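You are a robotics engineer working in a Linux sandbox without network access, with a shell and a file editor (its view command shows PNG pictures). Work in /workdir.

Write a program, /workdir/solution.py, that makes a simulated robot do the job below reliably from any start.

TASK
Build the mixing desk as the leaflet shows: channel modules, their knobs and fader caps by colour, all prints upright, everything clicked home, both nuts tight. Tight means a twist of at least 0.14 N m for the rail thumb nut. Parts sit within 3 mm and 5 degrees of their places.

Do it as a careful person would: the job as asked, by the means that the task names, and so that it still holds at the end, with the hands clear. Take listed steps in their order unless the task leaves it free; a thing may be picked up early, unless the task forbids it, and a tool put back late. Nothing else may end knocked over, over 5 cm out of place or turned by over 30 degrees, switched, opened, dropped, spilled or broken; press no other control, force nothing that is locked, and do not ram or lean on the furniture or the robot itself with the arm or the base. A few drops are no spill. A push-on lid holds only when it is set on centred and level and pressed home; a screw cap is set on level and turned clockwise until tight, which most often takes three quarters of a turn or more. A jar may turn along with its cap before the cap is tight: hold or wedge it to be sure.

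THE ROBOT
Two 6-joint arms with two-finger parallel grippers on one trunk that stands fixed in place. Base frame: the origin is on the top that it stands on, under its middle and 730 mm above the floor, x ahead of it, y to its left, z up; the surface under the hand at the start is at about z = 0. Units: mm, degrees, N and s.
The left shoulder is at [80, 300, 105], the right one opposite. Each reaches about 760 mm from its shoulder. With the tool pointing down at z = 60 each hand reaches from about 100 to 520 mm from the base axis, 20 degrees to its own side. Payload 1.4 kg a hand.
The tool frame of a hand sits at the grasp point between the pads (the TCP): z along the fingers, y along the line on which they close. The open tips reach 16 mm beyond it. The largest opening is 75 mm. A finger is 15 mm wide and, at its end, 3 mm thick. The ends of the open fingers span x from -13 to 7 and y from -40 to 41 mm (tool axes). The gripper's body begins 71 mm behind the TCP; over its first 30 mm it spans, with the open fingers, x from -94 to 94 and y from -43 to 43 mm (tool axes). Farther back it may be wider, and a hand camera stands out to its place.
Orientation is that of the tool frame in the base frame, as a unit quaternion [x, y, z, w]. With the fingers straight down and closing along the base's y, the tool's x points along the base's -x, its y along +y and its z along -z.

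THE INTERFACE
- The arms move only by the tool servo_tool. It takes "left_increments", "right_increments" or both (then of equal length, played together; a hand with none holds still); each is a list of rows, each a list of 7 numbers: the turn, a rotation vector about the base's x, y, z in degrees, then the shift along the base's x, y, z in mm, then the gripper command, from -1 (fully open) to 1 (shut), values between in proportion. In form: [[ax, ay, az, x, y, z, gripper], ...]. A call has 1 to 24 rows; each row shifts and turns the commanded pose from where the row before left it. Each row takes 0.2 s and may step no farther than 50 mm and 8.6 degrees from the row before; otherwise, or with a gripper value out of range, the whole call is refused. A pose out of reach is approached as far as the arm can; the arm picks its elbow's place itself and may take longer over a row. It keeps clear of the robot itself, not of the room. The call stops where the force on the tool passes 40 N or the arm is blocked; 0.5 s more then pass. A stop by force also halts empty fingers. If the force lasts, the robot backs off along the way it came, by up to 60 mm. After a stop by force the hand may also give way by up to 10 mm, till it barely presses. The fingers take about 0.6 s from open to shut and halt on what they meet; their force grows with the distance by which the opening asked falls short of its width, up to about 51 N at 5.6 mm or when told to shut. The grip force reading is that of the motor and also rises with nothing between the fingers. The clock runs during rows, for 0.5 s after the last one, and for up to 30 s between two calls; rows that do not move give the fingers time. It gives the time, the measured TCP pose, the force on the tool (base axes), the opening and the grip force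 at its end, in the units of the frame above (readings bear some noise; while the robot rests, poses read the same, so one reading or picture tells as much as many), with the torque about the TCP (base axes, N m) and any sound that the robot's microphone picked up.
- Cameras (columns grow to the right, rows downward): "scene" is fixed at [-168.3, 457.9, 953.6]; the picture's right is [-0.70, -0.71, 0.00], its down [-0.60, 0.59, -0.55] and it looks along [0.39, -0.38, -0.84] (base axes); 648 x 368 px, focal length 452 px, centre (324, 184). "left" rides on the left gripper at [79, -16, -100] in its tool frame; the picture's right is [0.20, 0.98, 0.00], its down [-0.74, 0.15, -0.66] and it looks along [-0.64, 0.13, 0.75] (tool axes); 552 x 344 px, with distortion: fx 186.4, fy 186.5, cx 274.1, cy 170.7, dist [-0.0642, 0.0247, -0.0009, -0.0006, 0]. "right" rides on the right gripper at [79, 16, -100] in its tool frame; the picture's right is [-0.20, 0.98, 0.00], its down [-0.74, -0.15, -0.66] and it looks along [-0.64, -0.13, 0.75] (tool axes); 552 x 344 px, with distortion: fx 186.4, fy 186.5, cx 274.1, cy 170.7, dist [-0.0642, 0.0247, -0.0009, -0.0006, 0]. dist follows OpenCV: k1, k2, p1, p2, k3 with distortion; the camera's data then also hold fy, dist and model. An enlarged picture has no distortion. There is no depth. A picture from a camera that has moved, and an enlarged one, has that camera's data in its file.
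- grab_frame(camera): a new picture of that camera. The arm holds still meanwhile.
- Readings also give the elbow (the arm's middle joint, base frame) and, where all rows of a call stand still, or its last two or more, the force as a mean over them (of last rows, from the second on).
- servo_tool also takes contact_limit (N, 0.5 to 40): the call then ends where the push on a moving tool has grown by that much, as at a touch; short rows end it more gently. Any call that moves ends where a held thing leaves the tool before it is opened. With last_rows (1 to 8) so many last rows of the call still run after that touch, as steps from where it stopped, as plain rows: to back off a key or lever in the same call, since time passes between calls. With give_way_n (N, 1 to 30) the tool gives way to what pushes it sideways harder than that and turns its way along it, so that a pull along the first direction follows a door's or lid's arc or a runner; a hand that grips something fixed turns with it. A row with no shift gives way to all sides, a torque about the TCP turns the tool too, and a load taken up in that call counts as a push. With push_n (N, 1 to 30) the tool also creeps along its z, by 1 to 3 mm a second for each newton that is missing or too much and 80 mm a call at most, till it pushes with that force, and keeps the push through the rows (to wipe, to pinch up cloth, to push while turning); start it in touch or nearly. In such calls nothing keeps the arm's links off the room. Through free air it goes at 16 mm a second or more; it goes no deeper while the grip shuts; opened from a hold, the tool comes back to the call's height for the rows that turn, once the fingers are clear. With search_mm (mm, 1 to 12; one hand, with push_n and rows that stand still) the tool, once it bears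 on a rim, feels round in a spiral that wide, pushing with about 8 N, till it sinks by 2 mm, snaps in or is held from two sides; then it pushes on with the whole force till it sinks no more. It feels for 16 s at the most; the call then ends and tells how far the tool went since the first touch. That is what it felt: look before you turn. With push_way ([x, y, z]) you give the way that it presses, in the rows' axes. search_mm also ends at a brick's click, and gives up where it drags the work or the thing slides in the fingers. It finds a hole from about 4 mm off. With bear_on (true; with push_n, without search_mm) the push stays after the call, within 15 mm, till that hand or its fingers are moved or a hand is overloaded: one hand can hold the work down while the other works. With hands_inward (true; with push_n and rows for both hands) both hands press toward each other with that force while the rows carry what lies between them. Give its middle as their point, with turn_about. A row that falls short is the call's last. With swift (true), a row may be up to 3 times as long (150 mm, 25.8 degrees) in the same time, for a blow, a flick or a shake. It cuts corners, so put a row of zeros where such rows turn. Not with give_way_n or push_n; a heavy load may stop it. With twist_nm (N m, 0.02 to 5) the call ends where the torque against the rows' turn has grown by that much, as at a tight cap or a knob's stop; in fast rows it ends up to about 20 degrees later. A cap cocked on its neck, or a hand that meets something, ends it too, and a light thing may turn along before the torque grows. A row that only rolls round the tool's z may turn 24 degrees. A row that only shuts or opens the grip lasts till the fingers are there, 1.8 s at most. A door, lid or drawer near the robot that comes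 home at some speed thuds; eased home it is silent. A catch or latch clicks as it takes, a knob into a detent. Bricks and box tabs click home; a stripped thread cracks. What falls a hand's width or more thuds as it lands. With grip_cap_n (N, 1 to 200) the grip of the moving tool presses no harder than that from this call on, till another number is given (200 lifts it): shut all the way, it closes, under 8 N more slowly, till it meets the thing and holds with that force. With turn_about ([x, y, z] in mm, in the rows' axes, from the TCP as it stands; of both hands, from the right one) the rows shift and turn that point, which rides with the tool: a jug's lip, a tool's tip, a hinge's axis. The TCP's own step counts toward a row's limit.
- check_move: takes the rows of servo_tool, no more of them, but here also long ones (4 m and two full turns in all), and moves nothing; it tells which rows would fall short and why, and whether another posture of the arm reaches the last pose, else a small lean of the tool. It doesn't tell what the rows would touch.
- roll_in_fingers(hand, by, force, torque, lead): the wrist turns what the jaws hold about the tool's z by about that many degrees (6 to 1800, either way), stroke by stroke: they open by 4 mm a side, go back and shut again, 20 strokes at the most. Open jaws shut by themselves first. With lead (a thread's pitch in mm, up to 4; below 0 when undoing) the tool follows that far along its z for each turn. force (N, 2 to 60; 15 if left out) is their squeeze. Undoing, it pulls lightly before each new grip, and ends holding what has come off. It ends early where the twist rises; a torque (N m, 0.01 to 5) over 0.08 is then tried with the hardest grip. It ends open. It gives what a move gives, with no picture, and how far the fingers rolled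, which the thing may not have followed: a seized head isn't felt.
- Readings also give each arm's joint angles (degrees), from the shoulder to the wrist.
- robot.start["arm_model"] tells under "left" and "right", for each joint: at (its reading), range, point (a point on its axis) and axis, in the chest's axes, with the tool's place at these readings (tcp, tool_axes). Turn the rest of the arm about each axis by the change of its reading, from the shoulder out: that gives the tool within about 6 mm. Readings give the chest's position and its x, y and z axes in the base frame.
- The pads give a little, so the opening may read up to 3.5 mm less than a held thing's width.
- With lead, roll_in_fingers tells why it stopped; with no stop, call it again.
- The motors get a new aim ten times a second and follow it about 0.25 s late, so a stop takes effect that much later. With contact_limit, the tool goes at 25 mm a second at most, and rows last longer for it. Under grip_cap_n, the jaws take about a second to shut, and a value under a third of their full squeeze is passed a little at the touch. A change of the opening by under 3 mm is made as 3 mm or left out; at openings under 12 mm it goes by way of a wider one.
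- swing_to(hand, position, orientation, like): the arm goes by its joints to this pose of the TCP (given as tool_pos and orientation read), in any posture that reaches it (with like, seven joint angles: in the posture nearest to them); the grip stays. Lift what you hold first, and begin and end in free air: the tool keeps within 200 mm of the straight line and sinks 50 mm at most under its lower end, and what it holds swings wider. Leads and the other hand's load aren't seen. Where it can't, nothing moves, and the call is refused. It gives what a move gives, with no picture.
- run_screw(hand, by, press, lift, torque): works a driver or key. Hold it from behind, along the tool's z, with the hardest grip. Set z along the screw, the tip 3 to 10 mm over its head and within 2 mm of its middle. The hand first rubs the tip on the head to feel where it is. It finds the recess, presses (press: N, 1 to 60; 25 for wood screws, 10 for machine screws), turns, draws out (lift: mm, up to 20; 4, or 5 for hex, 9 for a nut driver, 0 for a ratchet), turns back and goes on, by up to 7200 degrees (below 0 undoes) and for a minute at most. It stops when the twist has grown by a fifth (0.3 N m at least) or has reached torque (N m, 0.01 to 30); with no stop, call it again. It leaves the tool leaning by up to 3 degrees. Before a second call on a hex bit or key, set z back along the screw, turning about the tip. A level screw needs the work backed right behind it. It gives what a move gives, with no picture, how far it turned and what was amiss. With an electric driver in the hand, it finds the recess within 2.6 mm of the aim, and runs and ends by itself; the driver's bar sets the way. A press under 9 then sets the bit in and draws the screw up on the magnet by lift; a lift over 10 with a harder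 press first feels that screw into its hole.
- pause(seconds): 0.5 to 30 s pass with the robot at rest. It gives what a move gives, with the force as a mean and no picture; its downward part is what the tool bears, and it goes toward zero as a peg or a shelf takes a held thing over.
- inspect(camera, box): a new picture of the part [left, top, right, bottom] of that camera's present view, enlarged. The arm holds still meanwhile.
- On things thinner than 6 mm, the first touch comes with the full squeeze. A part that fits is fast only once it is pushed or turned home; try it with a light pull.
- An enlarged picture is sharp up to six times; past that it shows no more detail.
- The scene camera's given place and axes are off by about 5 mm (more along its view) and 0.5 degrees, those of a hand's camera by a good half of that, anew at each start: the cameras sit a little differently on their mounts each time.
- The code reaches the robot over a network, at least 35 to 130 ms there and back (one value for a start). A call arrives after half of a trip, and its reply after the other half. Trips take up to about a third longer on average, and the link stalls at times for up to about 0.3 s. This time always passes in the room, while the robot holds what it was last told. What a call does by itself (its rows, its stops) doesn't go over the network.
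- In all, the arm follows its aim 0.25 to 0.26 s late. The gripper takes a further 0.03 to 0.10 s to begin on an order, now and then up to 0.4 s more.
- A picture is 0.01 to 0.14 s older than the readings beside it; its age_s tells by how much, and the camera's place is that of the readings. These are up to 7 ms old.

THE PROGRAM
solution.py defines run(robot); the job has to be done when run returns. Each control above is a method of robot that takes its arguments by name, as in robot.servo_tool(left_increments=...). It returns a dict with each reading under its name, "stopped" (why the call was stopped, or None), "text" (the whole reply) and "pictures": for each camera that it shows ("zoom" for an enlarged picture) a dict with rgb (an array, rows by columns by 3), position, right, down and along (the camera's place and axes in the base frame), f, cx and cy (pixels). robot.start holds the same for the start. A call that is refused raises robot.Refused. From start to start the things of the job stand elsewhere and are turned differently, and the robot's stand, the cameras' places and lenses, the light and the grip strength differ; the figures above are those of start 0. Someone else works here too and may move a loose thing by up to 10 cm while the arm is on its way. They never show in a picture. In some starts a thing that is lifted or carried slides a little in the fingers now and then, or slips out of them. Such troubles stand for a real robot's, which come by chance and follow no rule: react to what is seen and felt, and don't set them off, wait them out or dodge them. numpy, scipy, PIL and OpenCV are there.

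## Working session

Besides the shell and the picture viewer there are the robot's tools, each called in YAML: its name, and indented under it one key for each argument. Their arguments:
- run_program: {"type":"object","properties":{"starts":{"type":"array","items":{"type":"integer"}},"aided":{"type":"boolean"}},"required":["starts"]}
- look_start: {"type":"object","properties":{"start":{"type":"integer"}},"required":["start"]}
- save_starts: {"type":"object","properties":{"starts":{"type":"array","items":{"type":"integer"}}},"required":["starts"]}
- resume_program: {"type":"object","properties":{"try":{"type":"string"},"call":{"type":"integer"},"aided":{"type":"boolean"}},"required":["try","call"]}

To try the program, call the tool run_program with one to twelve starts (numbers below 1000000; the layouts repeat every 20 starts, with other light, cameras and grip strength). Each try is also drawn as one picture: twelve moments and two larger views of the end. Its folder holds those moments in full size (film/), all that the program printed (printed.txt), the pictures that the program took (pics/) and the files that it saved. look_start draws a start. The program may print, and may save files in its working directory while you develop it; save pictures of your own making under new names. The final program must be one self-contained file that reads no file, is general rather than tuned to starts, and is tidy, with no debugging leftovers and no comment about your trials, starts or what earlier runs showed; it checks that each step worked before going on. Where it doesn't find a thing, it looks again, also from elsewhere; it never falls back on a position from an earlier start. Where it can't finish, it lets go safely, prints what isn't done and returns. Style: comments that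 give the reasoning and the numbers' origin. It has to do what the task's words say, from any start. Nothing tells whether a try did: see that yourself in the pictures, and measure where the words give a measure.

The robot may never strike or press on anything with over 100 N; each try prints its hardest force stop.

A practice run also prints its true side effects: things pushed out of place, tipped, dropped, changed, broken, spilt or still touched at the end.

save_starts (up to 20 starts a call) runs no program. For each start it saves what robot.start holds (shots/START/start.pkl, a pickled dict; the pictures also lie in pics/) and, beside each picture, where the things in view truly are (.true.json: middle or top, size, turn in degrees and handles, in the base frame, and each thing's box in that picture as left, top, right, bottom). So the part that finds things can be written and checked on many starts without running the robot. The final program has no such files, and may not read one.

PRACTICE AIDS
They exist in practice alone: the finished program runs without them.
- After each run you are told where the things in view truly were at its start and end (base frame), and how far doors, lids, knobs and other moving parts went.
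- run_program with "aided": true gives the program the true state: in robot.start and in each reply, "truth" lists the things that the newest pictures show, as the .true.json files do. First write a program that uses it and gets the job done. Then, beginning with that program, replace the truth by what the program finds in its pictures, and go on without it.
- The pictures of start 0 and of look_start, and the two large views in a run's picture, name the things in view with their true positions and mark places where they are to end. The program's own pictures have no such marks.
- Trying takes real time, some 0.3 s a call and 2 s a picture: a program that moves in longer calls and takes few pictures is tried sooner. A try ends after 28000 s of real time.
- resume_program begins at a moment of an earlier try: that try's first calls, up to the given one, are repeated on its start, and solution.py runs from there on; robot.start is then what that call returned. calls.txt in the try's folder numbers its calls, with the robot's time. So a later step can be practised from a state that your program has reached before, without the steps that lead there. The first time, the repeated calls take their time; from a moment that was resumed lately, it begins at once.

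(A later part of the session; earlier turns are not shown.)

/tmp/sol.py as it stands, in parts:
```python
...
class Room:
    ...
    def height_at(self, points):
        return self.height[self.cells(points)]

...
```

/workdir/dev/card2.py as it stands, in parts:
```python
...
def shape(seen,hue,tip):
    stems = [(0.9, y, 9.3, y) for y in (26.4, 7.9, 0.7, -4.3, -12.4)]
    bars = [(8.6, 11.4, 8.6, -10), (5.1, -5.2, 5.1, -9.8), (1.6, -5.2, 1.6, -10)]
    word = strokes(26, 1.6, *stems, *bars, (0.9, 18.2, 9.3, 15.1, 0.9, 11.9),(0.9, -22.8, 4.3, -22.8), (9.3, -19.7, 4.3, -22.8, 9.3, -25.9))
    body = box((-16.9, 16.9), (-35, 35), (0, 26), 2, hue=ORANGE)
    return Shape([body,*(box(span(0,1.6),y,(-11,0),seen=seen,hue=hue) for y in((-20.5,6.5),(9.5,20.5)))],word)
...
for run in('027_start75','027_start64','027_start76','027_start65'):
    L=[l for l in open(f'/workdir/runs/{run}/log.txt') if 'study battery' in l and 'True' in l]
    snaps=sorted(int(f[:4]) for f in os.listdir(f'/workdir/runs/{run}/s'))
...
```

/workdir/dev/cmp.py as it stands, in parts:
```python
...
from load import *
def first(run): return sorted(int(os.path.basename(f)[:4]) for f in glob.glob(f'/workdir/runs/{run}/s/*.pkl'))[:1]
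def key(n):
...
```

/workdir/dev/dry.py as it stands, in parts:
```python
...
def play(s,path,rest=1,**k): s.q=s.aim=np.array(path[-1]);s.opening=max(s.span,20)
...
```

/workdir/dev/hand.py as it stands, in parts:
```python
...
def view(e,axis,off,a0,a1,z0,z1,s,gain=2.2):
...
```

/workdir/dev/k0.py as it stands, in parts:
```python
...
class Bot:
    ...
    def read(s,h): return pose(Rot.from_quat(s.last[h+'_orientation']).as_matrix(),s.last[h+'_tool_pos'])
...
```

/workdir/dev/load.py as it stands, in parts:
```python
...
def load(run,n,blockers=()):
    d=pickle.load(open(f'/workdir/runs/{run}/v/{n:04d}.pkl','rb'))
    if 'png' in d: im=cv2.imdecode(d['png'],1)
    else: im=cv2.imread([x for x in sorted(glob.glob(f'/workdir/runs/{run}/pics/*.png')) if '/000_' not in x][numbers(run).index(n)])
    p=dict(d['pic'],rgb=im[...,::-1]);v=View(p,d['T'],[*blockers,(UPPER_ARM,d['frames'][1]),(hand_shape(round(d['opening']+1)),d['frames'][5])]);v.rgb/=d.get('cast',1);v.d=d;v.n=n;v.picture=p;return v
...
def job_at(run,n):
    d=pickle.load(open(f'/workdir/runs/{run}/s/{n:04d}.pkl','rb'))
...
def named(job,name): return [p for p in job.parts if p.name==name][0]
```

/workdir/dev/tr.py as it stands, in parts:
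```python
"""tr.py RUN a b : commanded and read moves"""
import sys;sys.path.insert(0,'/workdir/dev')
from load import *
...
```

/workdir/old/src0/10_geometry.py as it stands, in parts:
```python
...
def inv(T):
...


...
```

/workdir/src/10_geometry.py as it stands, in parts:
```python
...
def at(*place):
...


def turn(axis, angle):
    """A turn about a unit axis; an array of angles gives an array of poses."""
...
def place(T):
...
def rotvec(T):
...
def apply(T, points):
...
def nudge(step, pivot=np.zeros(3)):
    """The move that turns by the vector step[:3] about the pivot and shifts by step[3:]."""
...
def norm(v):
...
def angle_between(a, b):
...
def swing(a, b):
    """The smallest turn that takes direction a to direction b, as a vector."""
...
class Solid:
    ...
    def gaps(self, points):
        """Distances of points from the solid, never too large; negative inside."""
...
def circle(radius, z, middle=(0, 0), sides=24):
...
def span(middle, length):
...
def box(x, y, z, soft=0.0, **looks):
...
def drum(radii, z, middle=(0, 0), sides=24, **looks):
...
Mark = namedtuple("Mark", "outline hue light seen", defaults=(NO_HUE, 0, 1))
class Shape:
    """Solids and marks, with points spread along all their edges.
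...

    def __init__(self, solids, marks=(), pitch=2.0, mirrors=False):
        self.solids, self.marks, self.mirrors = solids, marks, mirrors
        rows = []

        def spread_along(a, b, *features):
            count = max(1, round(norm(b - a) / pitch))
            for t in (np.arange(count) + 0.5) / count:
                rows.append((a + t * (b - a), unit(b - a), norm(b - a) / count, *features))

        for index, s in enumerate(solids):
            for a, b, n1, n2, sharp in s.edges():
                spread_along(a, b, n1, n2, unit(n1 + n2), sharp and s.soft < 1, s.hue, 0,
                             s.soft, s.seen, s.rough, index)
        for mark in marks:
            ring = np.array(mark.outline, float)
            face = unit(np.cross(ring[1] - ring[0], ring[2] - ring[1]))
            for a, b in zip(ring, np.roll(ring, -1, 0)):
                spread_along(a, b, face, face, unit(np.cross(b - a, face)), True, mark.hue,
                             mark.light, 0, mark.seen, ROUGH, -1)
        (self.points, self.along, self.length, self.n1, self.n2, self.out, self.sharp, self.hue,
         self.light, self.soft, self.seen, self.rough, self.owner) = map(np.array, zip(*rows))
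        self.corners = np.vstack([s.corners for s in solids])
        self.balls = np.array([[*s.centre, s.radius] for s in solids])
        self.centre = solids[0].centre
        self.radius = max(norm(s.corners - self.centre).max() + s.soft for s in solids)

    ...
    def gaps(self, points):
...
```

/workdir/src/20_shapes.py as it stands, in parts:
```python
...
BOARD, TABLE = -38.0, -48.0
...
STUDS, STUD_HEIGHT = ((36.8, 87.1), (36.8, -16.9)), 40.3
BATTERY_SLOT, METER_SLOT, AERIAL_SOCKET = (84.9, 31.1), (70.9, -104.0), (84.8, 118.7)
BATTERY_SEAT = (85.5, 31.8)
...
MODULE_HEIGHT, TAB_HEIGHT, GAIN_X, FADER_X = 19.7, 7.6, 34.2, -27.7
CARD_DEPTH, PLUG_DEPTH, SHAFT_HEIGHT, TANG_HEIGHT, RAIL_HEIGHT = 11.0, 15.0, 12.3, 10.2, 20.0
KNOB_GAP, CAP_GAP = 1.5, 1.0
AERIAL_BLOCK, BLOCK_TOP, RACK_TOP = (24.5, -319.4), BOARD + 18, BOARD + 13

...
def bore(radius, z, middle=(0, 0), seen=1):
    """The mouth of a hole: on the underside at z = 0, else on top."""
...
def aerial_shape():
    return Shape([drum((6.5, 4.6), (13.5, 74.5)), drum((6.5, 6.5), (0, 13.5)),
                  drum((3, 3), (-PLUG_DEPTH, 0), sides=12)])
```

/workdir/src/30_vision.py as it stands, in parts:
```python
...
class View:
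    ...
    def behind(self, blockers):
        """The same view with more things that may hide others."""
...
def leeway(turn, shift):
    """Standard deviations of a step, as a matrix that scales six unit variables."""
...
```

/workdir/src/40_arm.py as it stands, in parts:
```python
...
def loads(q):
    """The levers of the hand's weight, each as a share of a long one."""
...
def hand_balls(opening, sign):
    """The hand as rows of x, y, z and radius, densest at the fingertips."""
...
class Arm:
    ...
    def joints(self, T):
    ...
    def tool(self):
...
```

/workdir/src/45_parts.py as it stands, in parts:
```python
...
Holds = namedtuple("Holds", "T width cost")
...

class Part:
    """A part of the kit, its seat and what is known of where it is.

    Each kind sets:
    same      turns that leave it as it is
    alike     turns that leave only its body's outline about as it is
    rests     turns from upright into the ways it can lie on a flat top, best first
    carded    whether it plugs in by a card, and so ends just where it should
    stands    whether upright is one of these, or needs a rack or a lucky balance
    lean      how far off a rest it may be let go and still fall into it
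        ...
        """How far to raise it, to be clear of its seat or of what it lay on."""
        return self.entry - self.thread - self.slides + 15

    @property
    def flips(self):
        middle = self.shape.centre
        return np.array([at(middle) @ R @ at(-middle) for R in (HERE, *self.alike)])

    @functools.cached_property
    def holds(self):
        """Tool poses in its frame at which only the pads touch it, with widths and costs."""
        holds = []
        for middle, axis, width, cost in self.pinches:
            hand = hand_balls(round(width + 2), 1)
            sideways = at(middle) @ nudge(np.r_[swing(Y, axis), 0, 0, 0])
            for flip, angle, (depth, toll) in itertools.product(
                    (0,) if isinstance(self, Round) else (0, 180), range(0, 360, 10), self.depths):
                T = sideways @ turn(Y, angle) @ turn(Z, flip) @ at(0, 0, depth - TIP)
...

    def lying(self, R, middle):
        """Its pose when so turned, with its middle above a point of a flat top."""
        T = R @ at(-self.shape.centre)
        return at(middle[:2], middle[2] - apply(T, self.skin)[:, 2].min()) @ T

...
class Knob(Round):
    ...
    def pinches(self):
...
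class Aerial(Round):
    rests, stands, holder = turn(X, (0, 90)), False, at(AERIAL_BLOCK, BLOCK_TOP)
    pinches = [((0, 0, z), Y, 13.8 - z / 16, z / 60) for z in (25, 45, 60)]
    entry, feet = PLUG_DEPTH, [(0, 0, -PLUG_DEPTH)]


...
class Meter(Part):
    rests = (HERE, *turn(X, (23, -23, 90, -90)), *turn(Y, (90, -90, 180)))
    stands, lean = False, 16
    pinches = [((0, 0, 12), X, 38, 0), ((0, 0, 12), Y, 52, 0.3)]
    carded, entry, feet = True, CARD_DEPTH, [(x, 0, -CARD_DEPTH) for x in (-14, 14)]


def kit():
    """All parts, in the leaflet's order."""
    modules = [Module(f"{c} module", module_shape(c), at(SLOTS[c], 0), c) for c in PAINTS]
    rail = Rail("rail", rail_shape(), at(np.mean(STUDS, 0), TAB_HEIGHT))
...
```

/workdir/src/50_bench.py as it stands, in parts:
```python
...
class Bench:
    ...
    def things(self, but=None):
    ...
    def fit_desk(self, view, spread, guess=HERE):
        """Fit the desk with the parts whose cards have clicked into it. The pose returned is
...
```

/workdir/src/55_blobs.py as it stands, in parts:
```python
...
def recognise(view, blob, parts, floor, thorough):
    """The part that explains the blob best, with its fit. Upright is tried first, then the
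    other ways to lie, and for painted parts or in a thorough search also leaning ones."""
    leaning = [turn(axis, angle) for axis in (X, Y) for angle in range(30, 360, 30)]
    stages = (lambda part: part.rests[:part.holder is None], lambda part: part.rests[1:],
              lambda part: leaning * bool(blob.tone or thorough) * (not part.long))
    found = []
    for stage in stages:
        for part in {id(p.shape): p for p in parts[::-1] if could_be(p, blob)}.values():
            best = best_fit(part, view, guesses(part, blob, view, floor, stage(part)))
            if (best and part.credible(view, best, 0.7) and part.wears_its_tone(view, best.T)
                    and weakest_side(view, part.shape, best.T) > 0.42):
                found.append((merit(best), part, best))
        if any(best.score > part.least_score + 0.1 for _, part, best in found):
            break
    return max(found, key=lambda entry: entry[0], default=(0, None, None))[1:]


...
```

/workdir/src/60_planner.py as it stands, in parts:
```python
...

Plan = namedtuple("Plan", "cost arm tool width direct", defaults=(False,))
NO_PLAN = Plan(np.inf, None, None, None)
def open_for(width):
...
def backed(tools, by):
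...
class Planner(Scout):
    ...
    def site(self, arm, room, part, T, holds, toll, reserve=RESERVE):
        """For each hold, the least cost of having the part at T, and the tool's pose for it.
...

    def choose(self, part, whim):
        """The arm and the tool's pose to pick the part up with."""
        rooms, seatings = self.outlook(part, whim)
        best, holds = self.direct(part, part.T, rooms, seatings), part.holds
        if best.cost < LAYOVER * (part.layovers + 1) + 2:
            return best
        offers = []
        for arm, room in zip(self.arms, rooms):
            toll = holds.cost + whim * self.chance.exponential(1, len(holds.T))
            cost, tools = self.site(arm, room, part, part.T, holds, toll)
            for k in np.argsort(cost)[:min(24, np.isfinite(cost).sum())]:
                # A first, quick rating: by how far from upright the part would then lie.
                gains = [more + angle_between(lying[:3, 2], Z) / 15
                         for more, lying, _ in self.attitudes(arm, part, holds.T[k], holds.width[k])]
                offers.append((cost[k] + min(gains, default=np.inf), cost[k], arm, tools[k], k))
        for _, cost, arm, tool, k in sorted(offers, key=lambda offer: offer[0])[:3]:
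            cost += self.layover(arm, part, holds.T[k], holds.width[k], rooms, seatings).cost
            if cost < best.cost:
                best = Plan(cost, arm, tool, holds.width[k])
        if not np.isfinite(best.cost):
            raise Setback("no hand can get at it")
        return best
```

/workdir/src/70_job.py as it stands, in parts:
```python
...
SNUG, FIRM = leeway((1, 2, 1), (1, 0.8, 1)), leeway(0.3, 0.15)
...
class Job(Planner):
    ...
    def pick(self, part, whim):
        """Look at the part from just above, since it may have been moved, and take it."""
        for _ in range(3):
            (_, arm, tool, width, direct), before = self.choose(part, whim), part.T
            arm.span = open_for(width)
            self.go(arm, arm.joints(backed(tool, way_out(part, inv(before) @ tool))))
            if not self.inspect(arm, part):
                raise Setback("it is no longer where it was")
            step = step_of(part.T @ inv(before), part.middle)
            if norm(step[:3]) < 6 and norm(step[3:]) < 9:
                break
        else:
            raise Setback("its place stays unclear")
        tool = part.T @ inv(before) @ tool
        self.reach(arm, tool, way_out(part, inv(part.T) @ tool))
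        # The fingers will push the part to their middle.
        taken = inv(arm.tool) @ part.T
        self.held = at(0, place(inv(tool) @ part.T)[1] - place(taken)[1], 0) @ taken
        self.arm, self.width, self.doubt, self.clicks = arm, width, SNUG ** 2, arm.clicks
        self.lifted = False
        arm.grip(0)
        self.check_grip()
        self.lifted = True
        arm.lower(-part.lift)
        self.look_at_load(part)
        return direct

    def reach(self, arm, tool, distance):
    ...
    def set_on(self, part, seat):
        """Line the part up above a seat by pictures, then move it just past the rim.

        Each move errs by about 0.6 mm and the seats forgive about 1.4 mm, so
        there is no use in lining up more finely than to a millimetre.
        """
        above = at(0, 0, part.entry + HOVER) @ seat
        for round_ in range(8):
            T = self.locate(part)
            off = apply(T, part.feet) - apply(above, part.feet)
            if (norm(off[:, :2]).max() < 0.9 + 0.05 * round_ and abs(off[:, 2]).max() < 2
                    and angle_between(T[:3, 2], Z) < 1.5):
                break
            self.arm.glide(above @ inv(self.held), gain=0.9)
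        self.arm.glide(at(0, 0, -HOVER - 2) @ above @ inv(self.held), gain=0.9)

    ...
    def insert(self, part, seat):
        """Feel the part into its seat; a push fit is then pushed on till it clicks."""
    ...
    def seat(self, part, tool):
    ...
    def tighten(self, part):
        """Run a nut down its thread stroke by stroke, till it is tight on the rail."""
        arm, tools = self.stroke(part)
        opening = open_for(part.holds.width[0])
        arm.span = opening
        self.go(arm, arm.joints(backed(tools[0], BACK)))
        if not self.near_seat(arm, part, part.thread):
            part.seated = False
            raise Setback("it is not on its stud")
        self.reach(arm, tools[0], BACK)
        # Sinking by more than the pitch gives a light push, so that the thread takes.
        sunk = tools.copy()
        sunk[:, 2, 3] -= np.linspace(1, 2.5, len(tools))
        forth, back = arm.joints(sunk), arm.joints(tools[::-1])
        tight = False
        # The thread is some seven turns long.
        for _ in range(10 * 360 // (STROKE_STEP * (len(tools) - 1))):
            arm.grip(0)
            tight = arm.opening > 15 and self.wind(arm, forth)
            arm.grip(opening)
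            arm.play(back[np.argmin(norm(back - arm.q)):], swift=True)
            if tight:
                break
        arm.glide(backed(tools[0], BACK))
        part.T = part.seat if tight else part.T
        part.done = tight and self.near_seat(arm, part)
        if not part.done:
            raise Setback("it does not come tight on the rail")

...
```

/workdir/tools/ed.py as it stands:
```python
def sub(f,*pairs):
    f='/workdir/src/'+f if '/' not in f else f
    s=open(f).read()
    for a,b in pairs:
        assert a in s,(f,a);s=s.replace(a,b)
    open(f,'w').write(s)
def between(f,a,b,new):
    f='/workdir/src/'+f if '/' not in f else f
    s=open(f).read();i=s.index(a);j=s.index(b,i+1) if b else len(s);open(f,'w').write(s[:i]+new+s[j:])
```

View /workdir/view/a.png

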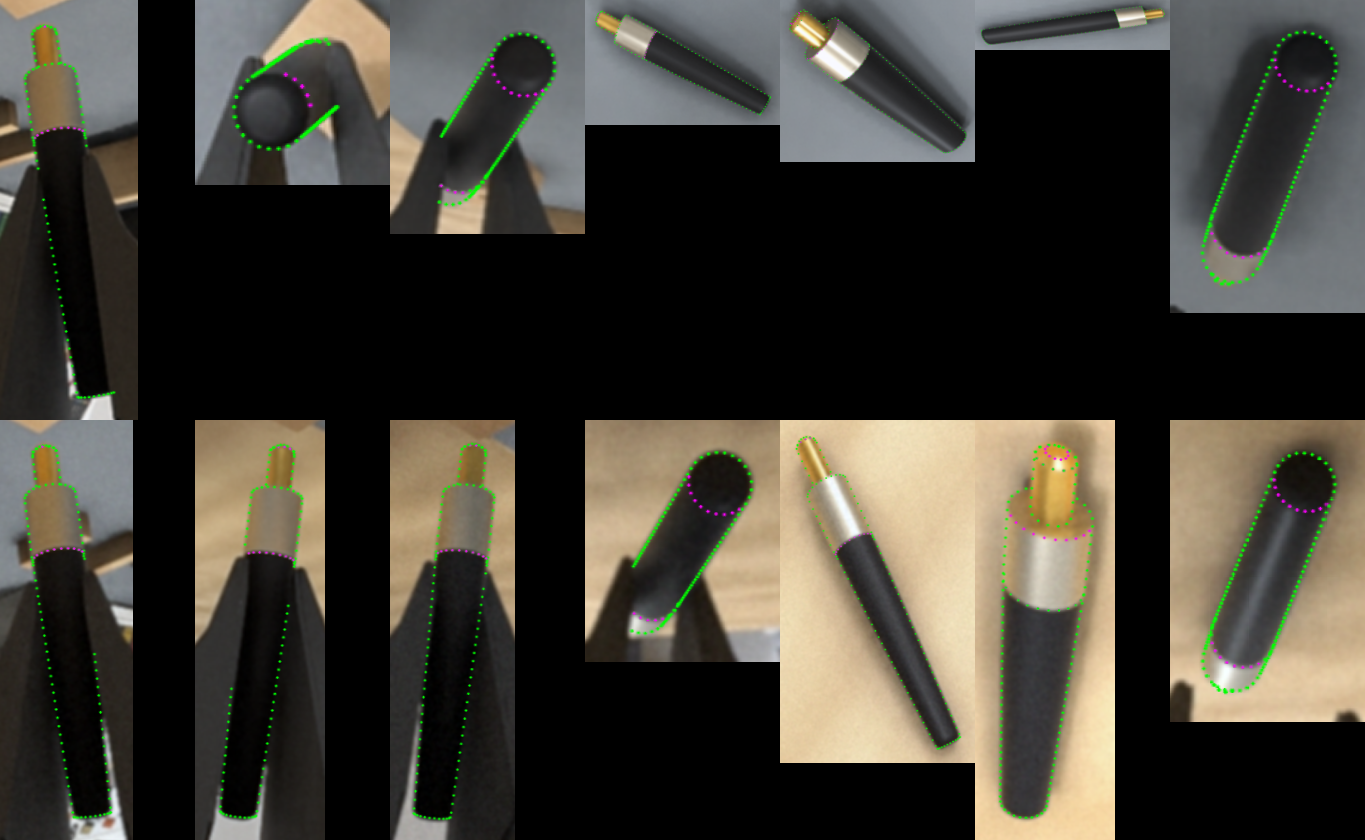

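```bash
cd /workdir; cat > /tmp/e1.py <<'E'
from ed import *
sub('20_shapes.py',('''    return Shape([drum((6.5, 4.6), (13.5, 74.5)), drum((6.5, 6.5), (0, 13.5)),
                  drum((3, 3), (-PLUG_DEPTH, 0), sides=12)])''','''    """The black rod, its collar and the plug with its chamfer."""
    solids = [drum((6.4, 4.3), (16.3, 78.1)), drum((6.45, 6.45), (0, 16.3)),
              drum((3.15, 3.15), (1.1 - PLUG_DEPTH, 0), sides=12),
              drum((1.8, 3.15), (-PLUG_DEPTH, 1.1 - PLUG_DEPTH), sides=12)]
    return Shape(solids, centre=33 * Z)'''),
("11.0, 15.0, 12.3","11.0, 12.9, 12.3"))
sub('10_geometry.py',("pitch=2.0, mirrors=False):","pitch=2.0, mirrors=False, centre=None):"),
("self.centre = solids[0].centre","self.centre = solids[0].centre if centre is None else centre"))
sub('45_parts.py',('''((0, 0, z), Y, 13.8 - z / 16, z / 60) for z in (25, 45, 60)''','''((0, 0, z), Y, 13.9 - z / 15, z / 60) for z in (27, 47, 62)'''))
E
PYTHONPATH=tools python /tmp/e1.py
cat > /tmp/c.py <<'E'
import sys,re;sys.path.insert(0,'/workdir/dev')
from load import *
S=aerial_shape();R=[]
blk=lambda P:Shape([box(span(P['x'],P['w']),span(P['y'],P['w']),(BOARD,P['t']))])
for run in sorted(glob.glob('runs/028_*')):
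    run=run[5:];txt=open(f'runs/{run}/log.txt').read()
    for n in re.findall(r'study aerial (\d+) True \[ *\d\d\.\d* +-3\d\d\.\d* +[12]\d',txt)[:3]:
        v=load(run,int(n));B=blk(dict(x=24.5,y=-319.4,w=28,t=-20));T=at(AERIAL_BLOCK,-21)
        a=fit([(S,T)],v,leeway(1.5,4));b=fit([(B,a.T@inv(T))],v.behind([(S,a.T)]),leeway(.5,1.5))
        R.append((v,a,b))
for t in (-23,-22,-21,-20):
  for z in (-22,t):
    sc=[fit([(S,a.T),(blk(dict(x=24.5,y=-319.4,w=28,t=t)),a.T@inv(at(AERIAL_BLOCK,z)))],v,leeway(1,2)).score for v,a,b in R];print('block top',t,'aerial at',z,np.mean(sc).round(3))
print(np.median([place(a.T) for v,a,b in R],0))
# socket
ring=Shape([box((83,86),(117,120),(-5,-4),seen=0)],[Mark(circle(6.9,.5,AERIAL_SOCKET),light=1),bore(3.4,.5,AERIAL_SOCKET)],1)
for s in (83,86,88,89,91,93,94,97,98,84):
    run=f'028_start{s}';f=open(f'runs/{run}/loads.pkl','rb');L=[]
    with contextlib.suppress(EOFError):
        while 1: L.append(pickle.load(f))
    L=[l for l in L if l[2]=='aerial'];sn=[int(x[-8:-4]) for x in sorted(glob.glob(f'runs/{run}/s/*.pkl'))];job=job_at(run,max(x for x in sn if x<L[0][1]));p=named(job,'aerial')
    v=load(run,L[0][1]);T0=L[0][5]@L[0][3];f0=fit([(S,T0@at(0,0,-2))],v,leeway(1.5,2));held=inv(L[0][5])@f0.T
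    tip=apply(f0.T,(0,0,-12.9))-apply(T0,(0,0,-15));out=[]
    for l in L[2:6]:
        v=load(run,l[1]);p.T=l[5]@held;d=job.fit_desk(v,leeway(.5,2));r=fit([(ring,d.T)],v.behind([(S,p.T)]),leeway(.01,(1,1,.01)))
        if r.score>.6: out.append((apply(inv(d.T)@r.T,(*AERIAL_SOCKET,0))-(*AERIAL_SOCKET,0))[:2])
    print(s,'tip new-old (tool)',(tip@L[0][5][:3,:3]).round(1),'ring off',np.round(out,1).tolist())
E
python /tmp/c.py
```

```text
block top -23 aerial at -22 0.763
block top -23 aerial at -23 0.754
block top -22 aerial at -22 0.766
block top -22 aerial at -22 0.766
block top -21 aerial at -22 0.76
block top -21 aerial at -21 0.77
block top -20 aerial at -22 0.746
block top -20 aerial at -20 0.762
[  23.83 -319.87  -19.31]
83 tip new-old (tool) [-0.2  0.4 -1.9] ring off [[0.3, 0.4], [0.3, 0.4], [0.2, 0.5], [0.2, 0.4]]
86 tip new-old (tool) [ 1.2  0.2 -2.6] ring off [[0.3, 0.4], [0.3, 0.3], [0.3, 0.3], [0.4, 0.4]]
88 tip new-old (tool) [ 0.8 -0.6 -2. ] ring off [[0.3, 0.4], [0.4, 0.5]]
89 tip new-old (tool) [ 0.5 -0.4 -0.6] ring off [[0.1, -0.0], [0.1, 0.2]]
91 tip new-old (tool) [ 1.  -0.1  0.6] ring off []
93 tip new-old (tool) [ 0.1 -0.5  0. ] ring off []
94 tip new-old (tool) [ 0.1 -0.3  1.1] ring off [[0.3, 0.1], [0.3, 0.1], [0.0, 0.3], [-0.0, 0.2]]
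97 tip new-old (tool) [ 0.9  0.5 -2.8] ring off []
98 tip new-old (tool) [-1.   0.3  1.1] ring off [[0.2, 0.3], [0.3, 0.2], [0.1, 0.2], [0.6, 0.4]]
84 tip new-old (tool) [-0.2 -0.1  0.8] ring off []
```

```bash
cd /workdir; cat > /tmp/e1.py <<'E'
from ed import *
sub('20_shapes.py',("(84.8, 118.7)","(85.0, 119.0)"),("BOARD + 18, BOARD + 13","BOARD + 17, BOARD + 13"))
sub('45_parts.py',('''    carded, entry, feet = True, CARD_DEPTH, [(x, 0, -CARD_DEPTH) for x in (-14, 14)]
''','''    carded, entry, feet = True, CARD_DEPTH, [(x, 0, -CARD_DEPTH) for x in (-14, 14)]

    def wears_its_tone(self, view, T):
        # Its face is not black, but tells enough by its print.
        return angle_between(T[:3, 2], view.eye - place(T)) < 70 or super().wears_its_tone(view, T)
'''))
sub('55_blobs.py',('''    other ways to lie, and for painted parts or in a thorough search also leaning ones."""''','''    other ways to lie, and for painted parts or in a thorough search also leaning ones.
    A long part cannot lean far, and its outline would not tell by how much."""'''),
('''* (not part.long))''','''* (part.shape.radius < 44))'''))
sub('70_job.py',('''            if (norm(off[:, :2]).max() < 0.9 + 0.05 * round_ and abs(off[:, 2]).max() < 2
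''','''            if (norm(off[:, :2]).max() < 0.9 + 0.05 * round_ and abs(off[:, 2] - 1).max() < 3
'''),
('''        tight = False
        # The thread''','''        # The stop on twist goes by the first row's turn, which must not be a stray one.
        arm.play(back[-1:])
        tight = False
        # The thread'''))
E
PYTHONPATH=tools python /tmp/e1.py; sed -n 1,75p src/10_geometry.py; cat dev/dry.py; python - <<'E'
import sys;sys.path.insert(0,'/workdir/dev')
from load import *
for p in kit(): print(p.name,round(p.shape.radius,1),end='; ')
job=job_at('028_start95',353);print();print(job_at('028_start95',353).parts[3].likely)
E
```

```text
import contextlib
import copy
import functools
import itertools
from collections import namedtuple

import cv2
import numpy as np
from numpy.linalg import inv
from scipy.ndimage import gaussian_filter1d, maximum_filter1d
from scipy.optimize import linprog
from scipy.sparse.csgraph import shortest_path
from scipy.spatial.transform import Rotation


class Setback(Exception):
    """A step did not work; the part has to be looked at and tried anew."""


# --------------------------------------------------------------------------
# Poses: 4 x 4 matrices or arrays of them, in mm and degrees
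# --------------------------------------------------------------------------

X, Y, Z = np.eye(3)
HERE = np.eye(4)


def at(*place):
    T = np.eye(4)
    T[:3, 3] = np.hstack(place)
    return T


def turn(axis, angle):
    """A turn about a unit axis; an array of angles gives an array of poses."""
    angle = np.radians(np.asarray(angle, float))[..., None, None]
    x, y, z = axis
    K = np.array([[0, -z, y, 0], [z, 0, -x, 0], [-y, x, 0, 0], [0, 0, 0, 0]])
    return HERE + np.sin(angle) * K + (1 - np.cos(angle)) * (K @ K)


def place(T):
    return T[..., :3, 3]


def rotvec(T):
    return Rotation.from_matrix(T[..., :3, :3]).as_rotvec(degrees=True)


def apply(T, points):
    turned = np.asarray(points, float) @ T[..., :3, :3].swapaxes(-1, -2)
    return turned + (place(T)[..., None, :] if np.ndim(points) > 1 else place(T))


def nudge(step, pivot=np.zeros(3)):
    """The move that turns by the vector step[:3] about the pivot and shifts by step[3:]."""
    return at(pivot + step[3:]) @ turn(unit(step[:3]), norm(step[:3])) @ at(-pivot)


def step_of(move, pivot):
    """The step for which nudge(step, pivot) is that move."""
    return np.r_[rotvec(move), apply(move, pivot) - pivot]


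def norm(v):
    return np.linalg.norm(v, axis=-1)


def unit(v):
    return v / (norm(v)[..., None] + 1e-12)


def dot(a, b):
    return (a * b).sum(-1)

"""dry.py RUN.. : plan the whole job from the first snapshot, with a perfect robot"""
import sys;sys.path.insert(0,'/workdir/dev')
import core
from load import *
from cmp import first
OUT=[];STAT={}
def say(*a): OUT.append(' '.join(map(str,a)))
def htilt(T): return round(float(angle_between(T[:3,2],-Z)))
def play(s,path,rest=1,**k): s.q=s.aim=np.array(path[-1]);s.opening=max(s.span,20)
Arm.play=play;Arm.look=lambda *a,**k:None
Scout.inspect=lambda s,a,p:True
Scout.confirm=lambda *a,**k:None
def find(s,p):
    if p.T is None: p.T=p.was
Scout.find=find
Job.check_grip=lambda s:None
def lal(s,p): s.arm.load=balls(apply(s.held,p.skin[::3]),2);s.arm.opening=s.width
Job.look_at_load=lal
def seen(s,arm,part):
    fr=arm.frames(arm.q);v=View(arm.lens,arm.camera(arm.q),[(UPPER_ARM,fr[1]),(hand_shape(round(s.width+1)),fr[5]),*[(p.shape,p.T) for p in s.parts if p.seated],(part.shape,arm.tool@s.held)])
    e=v.edges(DESK,HERE);return int(e.weight@e.length)
def insert(s,p,seat):
    s.arm.glide(at(0,0,p.entry+3)@seat@inv(s.held));say(f'S{htilt(s.arm.tool)}',f'v{seen(s,s.arm,p)}' if p.name in('battery','aerial','meter') else '');s.arm.glide(seat@inv(s.held));s.arm.clicks+=bool(p.push)
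Job.insert=insert;Job.near_seat=lambda *a,**k:True;Job.press=lambda *a,**k:False;Job.touch=lambda *a,**k:None;Arm.relax=lambda s:None;Bench.check_desk=lambda s:None
def forget(p,nearby=False):
    if p.T is None: return
    T=p.T;up=T[2,:3];R=max((r@s for r in p.rests[not p.stands:] for s in p.same),key=lambda R:R[2,:3]@up)
    c=apply(T,p.shape.centre);Q=nudge(np.r_[swing(T[:3,:3]@R[2,:3],Z),0,0,0])@at(-place(T))@T
    p.was=p.lying(Q,np.r_[c[:2],JOB.floor.height_at(c)]) if p.moved else T;p.moved=False;p.T=None
Part.forget=forget;Part.moved=False
_pd=Job.put_down
def pd(s,p,t): say('PUT',int(angle_between((t@s.held)[:3,2],Z)));p.moved=True;_pd(s,p,t)
Job.put_down=pd
def tighten(s,p):
    arm,tools=s.stroke(p);arm.span=open_for(22);s.go(arm,arm.joints(backed(tools[0],BACK)));p.T=p.seat;p.done=True;say(f'str{len(tools)}')
Job.tighten=tighten
_ch=Planner.choose
def ch(s,p,w):
    r=_ch(s,p,w);say(f'{r.arm.name[0].upper()}{r.cost:.1f}/{htilt(r.tool)}');return r
Planner.choose=ch
core.print=lambda *a:say('!'+str(a[0]).split(': ',1)[-1])
def tidy(job,run):
    """stand-ins for what the survey missed"""
    from cmp import key
    s=int(run.split('start')[1]);TR=[(key(t['name']),apply(inv(desk_true(s)),np.array(t['centre'],float)),t) for t in truth(s)]
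    for p in job.parts:
        if p.holder is not None: p.T=p.holder
        c=[t for t in TR if t[0]==p.name or t[0]=='nut' and 'nut' in p.name]
        if p.name=='rail':
            _,m,t=c[0];R=turn(Z,t['yaw']-90)
            if t['tilt']>80: R=R@turn(Y,90)
            elif t['tilt']>2: R=R@turn(X,t['tilt']*np.sign((R[:3,1])[0]))
            p.T=at(m)@R@at(-p.shape.centre)
        if p.T is None:
            c=[t for t in c if all(o.T is None or norm(o.middle-t[1])>12 for o in job.parts)]
            m=c[0][1] if c else np.array([-40,-290,0.]) if 'master' in p.name else np.array([-185,-313,0.]) if 'knob' in p.name else np.array([147,-402,0.])
            p.T=p.lying(HERE if c or 'master' in p.name else turn(Y,90),np.r_[m[:2],job.floor.height_at(m)])
def dry(run,only=None):
    global JOB
    JOB=job=job_at(run,first(run)[0]);tidy(job,run);t0=time.time();res=[]
    for p in job.parts:
        OUT.clear();t=time.time()
        if only and not any(o in p.name for o in only): p.T=p.seat;p.seated=p.done=True;job.furnish();continue
        job.parts,parts=job.parts,job.parts;hold=[q for q in parts if not q.done and q is not p]
        for q in hold: q.done=True
        try: job.assemble()
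        except Setback as e: say('FAIL');p.T=p.seat;p.seated=p.done=True;job.arm=None;job.furnish();[setattr(a,'load',a.load[:0]) or play(a,[job.parking(a)]) for a in job.arms]
        for q in hold: q.done=False
        line=' '.join(OUT)
        if only or '!' in line or 'PUT' in line or ' v' in line or float(line.split('/')[0][1:])>4.5: res.append(f'   {p.name}: {line[:230]}'+(f' [{time.time()-t:.0f}s]' if time.time()-t>8 else ''))
    return '\n'.join([f'{run} {time.time()-t0:.0f}s',*res])
ALL=[os.path.basename(d) for r in('023','024','025') for d in sorted(glob.glob(f'/workdir/runs/{r}_*')) if glob.glob(d+'/s/*')]
if __name__=='__main__':
    import multiprocessing as mp,functools
    a=sys.argv[1:];only=a[1].split(',') if len(a)>1 else None
    runs=ALL if a[0]=='all' else [r for r in ALL if r.split('start')[1] in a[0].split(',')]
    with mp.Pool(2) as P:
        for r in P.imap(functools.partial(dry,only=only),runs): print(r.replace('  ',' '),flush=True)
red module 83.5; yellow module 83.5; green module 83.5; blue module 83.5; rail 98.9; left nut 12.1; right nut 12.1; red knob 12.1; yellow knob 12.1; green knob 12.1; blue knob 12.1; red fader cap 15.2; yellow fader cap 15.2; green fader cap 15.2; blue fader cap 15.2; battery 39.8; meter 33.1; master knob 19.7; phones knob 14.3; aerial 45.9; 
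[[  1.     0.    -0.01  42.94]
 [ -0.     0.74  -0.67 177.74]
 [  0.     0.67   0.74 -26.54]
 [  0.     0.     0.     1.  ]]
```

```bash
cd /workdir; cat > /tmp/e1.py <<'E'
from ed import *
between('45_parts.py','''    @functools.cached_property
    def holds(self):''','''    def lying(self, R, middle):''','''    def clears(self, hold, opening):
        """The gap between the part and a hand that is open so far."""
        hand = hand_balls(round(opening), 1)
        return (self.shape.gaps(apply(hold, hand[:, :3])) - hand[:, 3] / 2).min()

    @functools.cached_property
    def holds(self):
        """Tool poses in its frame at which only the pads touch it, with widths and costs."""
        holds = []
        for (middle, axis, width, cost), flip, angle, (depth, toll) in itertools.product(
                self.pinches, (0,) if isinstance(self, Round) else (0, 180), range(0, 360, 10),
                self.depths):
            T = pinching(middle, axis, angle, flip, depth)
            if self.clears(T, width + 2) > -0.5:
                holds.append((T, width, cost + toll))
        return Holds(*map(np.array, zip(*holds)))

''')
sub('45_parts.py',('''class Part:
''','''def pinching(middle, axis, angle, flip, depth):
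    """The tool's pose that shuts along an axis, its fingertips so far past a point."""
    sideways = at(middle) @ nudge(np.r_[swing(Y, axis), 0, 0, 0])
    return sideways @ turn(Y, angle) @ turn(Z, flip) @ at(0, 0, depth - TIP)


class Part:
'''))
sub('60_planner.py',('''Plan = namedtuple("Plan", "cost arm tool width direct", defaults=(False,))''',
'''# Shutting fingers turn a part square to them from this far off (degrees); to come in so
# far askew they open by that much more (mm).
SKEW, SKEW_ROOM = 25, 7

# direct: whether it leads straight to the seat. skew: how far the tool is off square.
Plan = namedtuple("Plan", "cost arm tool width direct skew", defaults=(False, None))'''),
('''    def choose(self, part, whim):''','''    def askew(self, part, rooms):
        """The last resort: a hold anywhere on the faces that can be pinched, and not square."""
        chance, holds, skews = self.chance, [], []
        for k in chance.integers(len(part.pinches), size=6000):
            middle, axis, width, cost = part.pinches[k]
            aside = np.cross(axis, chance.normal(0, part.shape.radius / 4, 3))
            pads = middle + aside + np.outer((-1, 1), axis) * (width / 2 - 2.5)
            hold = pinching(middle + aside, axis, chance.uniform(0, 360), chance.choice((0, 180)), 2)
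            off = chance.uniform(-SKEW, SKEW, 3) * (1, 0, 1) * chance.uniform()
            skew = nudge(np.r_[off, 0, 0, 0], (TIP - 2) * Z)
            if (part.shape.gaps(pads).max() < -2 and part.clears(hold, width + 2) > -0.5
                    and part.clears(hold @ skew, open_for(width + SKEW_ROOM)) > 2):
                holds.append((hold @ skew, width + SKEW_ROOM, cost / 3 + (norm(off) / 12) ** 2))
                skews.append(skew)
        holds, plans = Holds(*map(np.array, zip(*holds))), []
        for arm, room in zip(self.arms, rooms):
            cost, tools = self.site(arm, room, part, part.T, holds, holds.cost)
            k = cost.argmin()
            plans.append(Plan(cost[k], arm, tools[k], holds.width[k] - SKEW_ROOM, False, skews[k]))
        return min(plans, key=lambda plan: plan.cost)

    def choose(self, part, whim):'''),
('''        if not np.isfinite(best.cost):
            raise''','''        if not np.isfinite(best.cost):
            best = self.askew(part, rooms)
        if not np.isfinite(best.cost):
            raise'''))
E
PYTHONPATH=tools python /tmp/e1.py
cat > /tmp/c.py <<'E'
import sys;sys.path.insert(0,'/workdir/dev')
from load import *
for run,n,name in (('028_start97',619,'red fader cap'),('028_start95',353,'blue module')):
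    job=job_at(run,n);p=named(job,name)
    if p.T is None: p.T=p.likely
    for k in range(3):
        t=time.time();r=job.askew(p,[job.room(a,but=p) for a in job.arms])
        print(name,'%.1fs'%(time.time()-t),r.arm.name,round(r.cost,1),r.width,'lean',angle_between(r.tool[:3,2],-Z).round(),'skew',rotvec(r.skew).round(),'tip',apply(inv(p.T)@r.tool,TIP*Z).round(),r.arm.joints(r.tool).round())
E
python /tmp/c.py
```

```text
red fader cap 2.2s left 5.3 15.600000000000001 lean 18.0 skew [-17.   0.  -1.] tip [ 6. -1. 10.] [ -5. -18. 146.  64. -12. -33.]
red fader cap 2.1s left 6.9 15.600000000000001 lean 21.0 skew [-12.   0. -11.] tip [-2. -0. 10.] [  8.  -8. 141.  65.  -7. -29.]
red fader cap 2.1s left 4.8 15.600000000000001 lean 27.0 skew [-12.   0.  -1.] tip [ 4. -0. 11.] [  8.   0. 139.  66.  -4. -18.]
blue module 2.2s left 3.4 19.7 lean 49.0 skew [-0.  0. -2.] tip [-17.  11.  10.] [-9. 43. 78. 67. 50. -2.]
blue module 2.1s left 3.1 19.7 lean 47.0 skew [-1.  0. -1.] tip [-15.   7.  10.] [ -9.  24. 106.  31.  46. -20.]
blue module 2.1s left 3.5 19.7 lean 48.0 skew [-0.  0.  6.] tip [-7.  7. 10.] [-9. 42. 78. 63. 50.  2.]
```

```bash
cd /workdir; cat > /tmp/e1.py <<'E'
from ed import *
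sub('60_planner.py',('''# direct: whether it leads straight to the seat. skew: how far the tool is off square.
Plan = namedtuple("Plan", "cost arm tool width direct skew", defaults=(False, None))''',
'''# direct: whether it leads straight to the seat. skew: by how much the tool is off square.
Plan = namedtuple("Plan", "cost arm tool width direct skew room", defaults=(False, HERE, 0))'''),
('''holds.width[k] - SKEW_ROOM, False, skews[k]))''','''holds.width[k] - SKEW_ROOM, False, skews[k],
                              SKEW_ROOM))'''))
between('70_job.py','''        for _ in range(3):
            (_, arm''','''            self.go(arm, arm.joints(backed(tool, way_out''','''        for _ in range(3):
            plan, before = self.choose(part, whim), part.T
            arm, tool = plan.arm, plan.tool
            arm.span = open_for(plan.width + plan.room)
''')
sub('70_job.py',('''        # The fingers will push the part to their middle.
        taken = inv(arm.tool) @ part.T
        self.held = at(0, place(inv(tool) @ part.T)[1] - place(taken)[1], 0) @ taken
        self.arm, self.width, self.doubt, self.clicks = arm, width, SNUG ** 2, arm.clicks
        self.lifted = False
''','''        # The fingers will push the part to their middle and turn it square to them.
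        taken = inv(arm.tool) @ part.T
        self.held = plan.skew @ at(0, place(inv(tool) @ part.T)[1] - place(taken)[1], 0) @ taken
        self.arm, self.width, self.clicks, self.lifted = arm, plan.width, arm.clicks, False
        self.doubt = (SNUG * (3 if plan.room else 1)) ** 2
'''),("        return direct\n","        return plan.direct\n"))
E
PYTHONPATH=tools python /tmp/e1.py
cat > dev/mc.py <<'E'
"""random landing places: can they be picked?"""
import sys;sys.path.insert(0,'/workdir/dev')
from load import *
import multiprocessing as mp
def one(seed):
    g=np.random.default_rng(seed);s=g.choice([83,84,86,88,89,91,93,94,98]);run=f'028_start{s}'
    snaps=[l.split('snapshot ')[1].split(' ',1) for l in open(f'/workdir/runs/{run}/log.txt').read().splitlines() if 'snapshot' in l]
    n,name=snaps[g.integers(len(snaps))];job=job_at(run,int(n));p=named(job,name)
    if p.seated: return
    room=job.room(job.arms[0],but=p);exact=job.things(but=p)
    for _ in range(3000):
        c=np.r_[g.uniform(-230,150),g.uniform(-280,280),0];c[2]=room.height_at(c)
        if c[2]>25: continue
        R=turn(Z,g.uniform(0,360))@p.rests[g.integers(not p.stands,len(p.rests))];T=p.lying(R,c);pts=apply(T,p.skin)
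        if min(S.gaps(apply(inv(U),pts)).min() for S,U in exact)<-.3 or np.ptp(room.height_at(pts[pts[:,2]<c[2]+1]))>3: continue
        break
    else: return
    p.T=T;t=time.time()
    try: r=job.choose(p,0);k='askew' if r.room else 'direct' if r.direct else 'layover'
    except Setback: k='NONE'
    return k,name,s,int(n),c.round().tolist(),round(angle_between(T[:3,2],Z)),round(time.time()-t),T
if __name__=='__main__':
    with mp.Pool(2) as P: R=[r for r in P.map(one,range(int(sys.argv[1]))) if r]
    import collections
    for on in (0,1): print('on desk' if on else 'beside',collections.Counter(r[0] for r in R if (r[4][2]>-5)==on))
    for r in R:
        if r[0] in('NONE','askew'): print(*r[:-1])
    pickle.dump(R,open('/tmp/mc.pkl','wb'))
E
OMP_NUM_THREADS=1 timeout 570 python dev/mc.py 260
```

```text
beside Counter({'layover': 128, 'direct': 62, 'askew': 11, 'NONE': 5})
on desk Counter({'layover': 40, 'direct': 14})
NONE master knob 98 823 [130.0, 64.0, -38.0] 0 4
NONE yellow knob 91 564 [122.0, -127.0, -38.0] 90 5
askew red fader cap 98 635 [66.0, 166.0, -38.0] 90 2
NONE yellow fader cap 89 651 [122.0, 8.0, -38.0] 90 2
askew blue module 91 264 [149.0, 228.0, -38.0] 33 3
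askew master knob 83 1093 [142.0, 116.0, -38.0] 0 4
NONE blue knob 89 602 [117.0, -153.0, -38.0] 90 4
askew blue module 98 215 [57.0, 242.0, -38.0] 33 2
askew green knob 98 579 [123.0, 41.0, -38.0] 90 4
askew battery 93 824 [137.0, 156.0, -38.0] 33 2
askew master knob 98 823 [133.0, -110.0, -38.0] 90 3
NONE aerial 86 1441 [134.0, 4.0, -38.0] 90 2
askew yellow knob 84 577 [-87.0, -163.0, -38.0] 90 4
askew phones knob 98 873 [138.0, 28.0, -38.0] 180 4
askew green knob 88 720 [-44.0, -183.0, -38.0] 90 5
askew green fader cap 91 700 [-189.0, 269.0, -48.0] 0 2
```

```bash
cd /workdir; cat solution.py; ls; ls runs | tail -20; wc -l src/*.py; cat dev/whole.py; cat tools/build.py; cat header.txt 2>/dev/null || cat tools/header.txt
```

```text
import sys;sys.path.insert(0,'/workdir/dev')
from tracer import *
def run(robot): trial(robot)
bak_025
bak_026
bak_027
bak_028
dev
header.txt
old
pics
runs
shots
solution.py
src
start0
tools
view
027_start65
027_start67
027_start69
027_start70
027_start72
027_start75
027_start76
027_start79
028_start81
028_start83
028_start84
028_start86
028_start88
028_start89
028_start91
028_start93
028_start94
028_start95
028_start97
028_start98
   228 src/10_geometry.py
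   159 src/20_shapes.py
   272 src/30_vision.py
    74 src/35_room.py
   360 src/40_arm.py
   288 src/45_parts.py
   254 src/50_bench.py
   208 src/55_blobs.py
   225 src/60_planner.py
   426 src/70_job.py
  2494 total
import sys;sys.path.insert(0,'/workdir/dev')
from tracer import *
def run(robot): trial(robot)
"""concatenate src into one file: build.py OUT"""
import glob,sys
text=open('/workdir/header.txt').read()+''.join(open(f).read() for f in sorted(glob.glob('/workdir/src/*.py')))
open(sys.argv[1],'w').write(text)
for i,l in enumerate(text.splitlines(),1):
    if len(l)>100: print(i,len(l),l.strip()[:60])
compile(text,'x','exec');print(len(text.splitlines()),'lines')
"""Builds the mixing desk in the leaflet's order.

The arms' readings are off by millimetres and degrees, and the seats forgive
about one millimetre. So the desk itself serves as a calibration target: all is
placed in its frame (its top is z = 0), and each part is lined up with its seat
by pictures that show both at once, then felt in and pushed till it clicks.

Parts are found by fitting models of them to the edges in the hand cameras'
pictures. One that lies so that no hold leads to its seat is put down on the way
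and taken anew. Lengths are in mm, angles in degrees and forces in N.
"""
```

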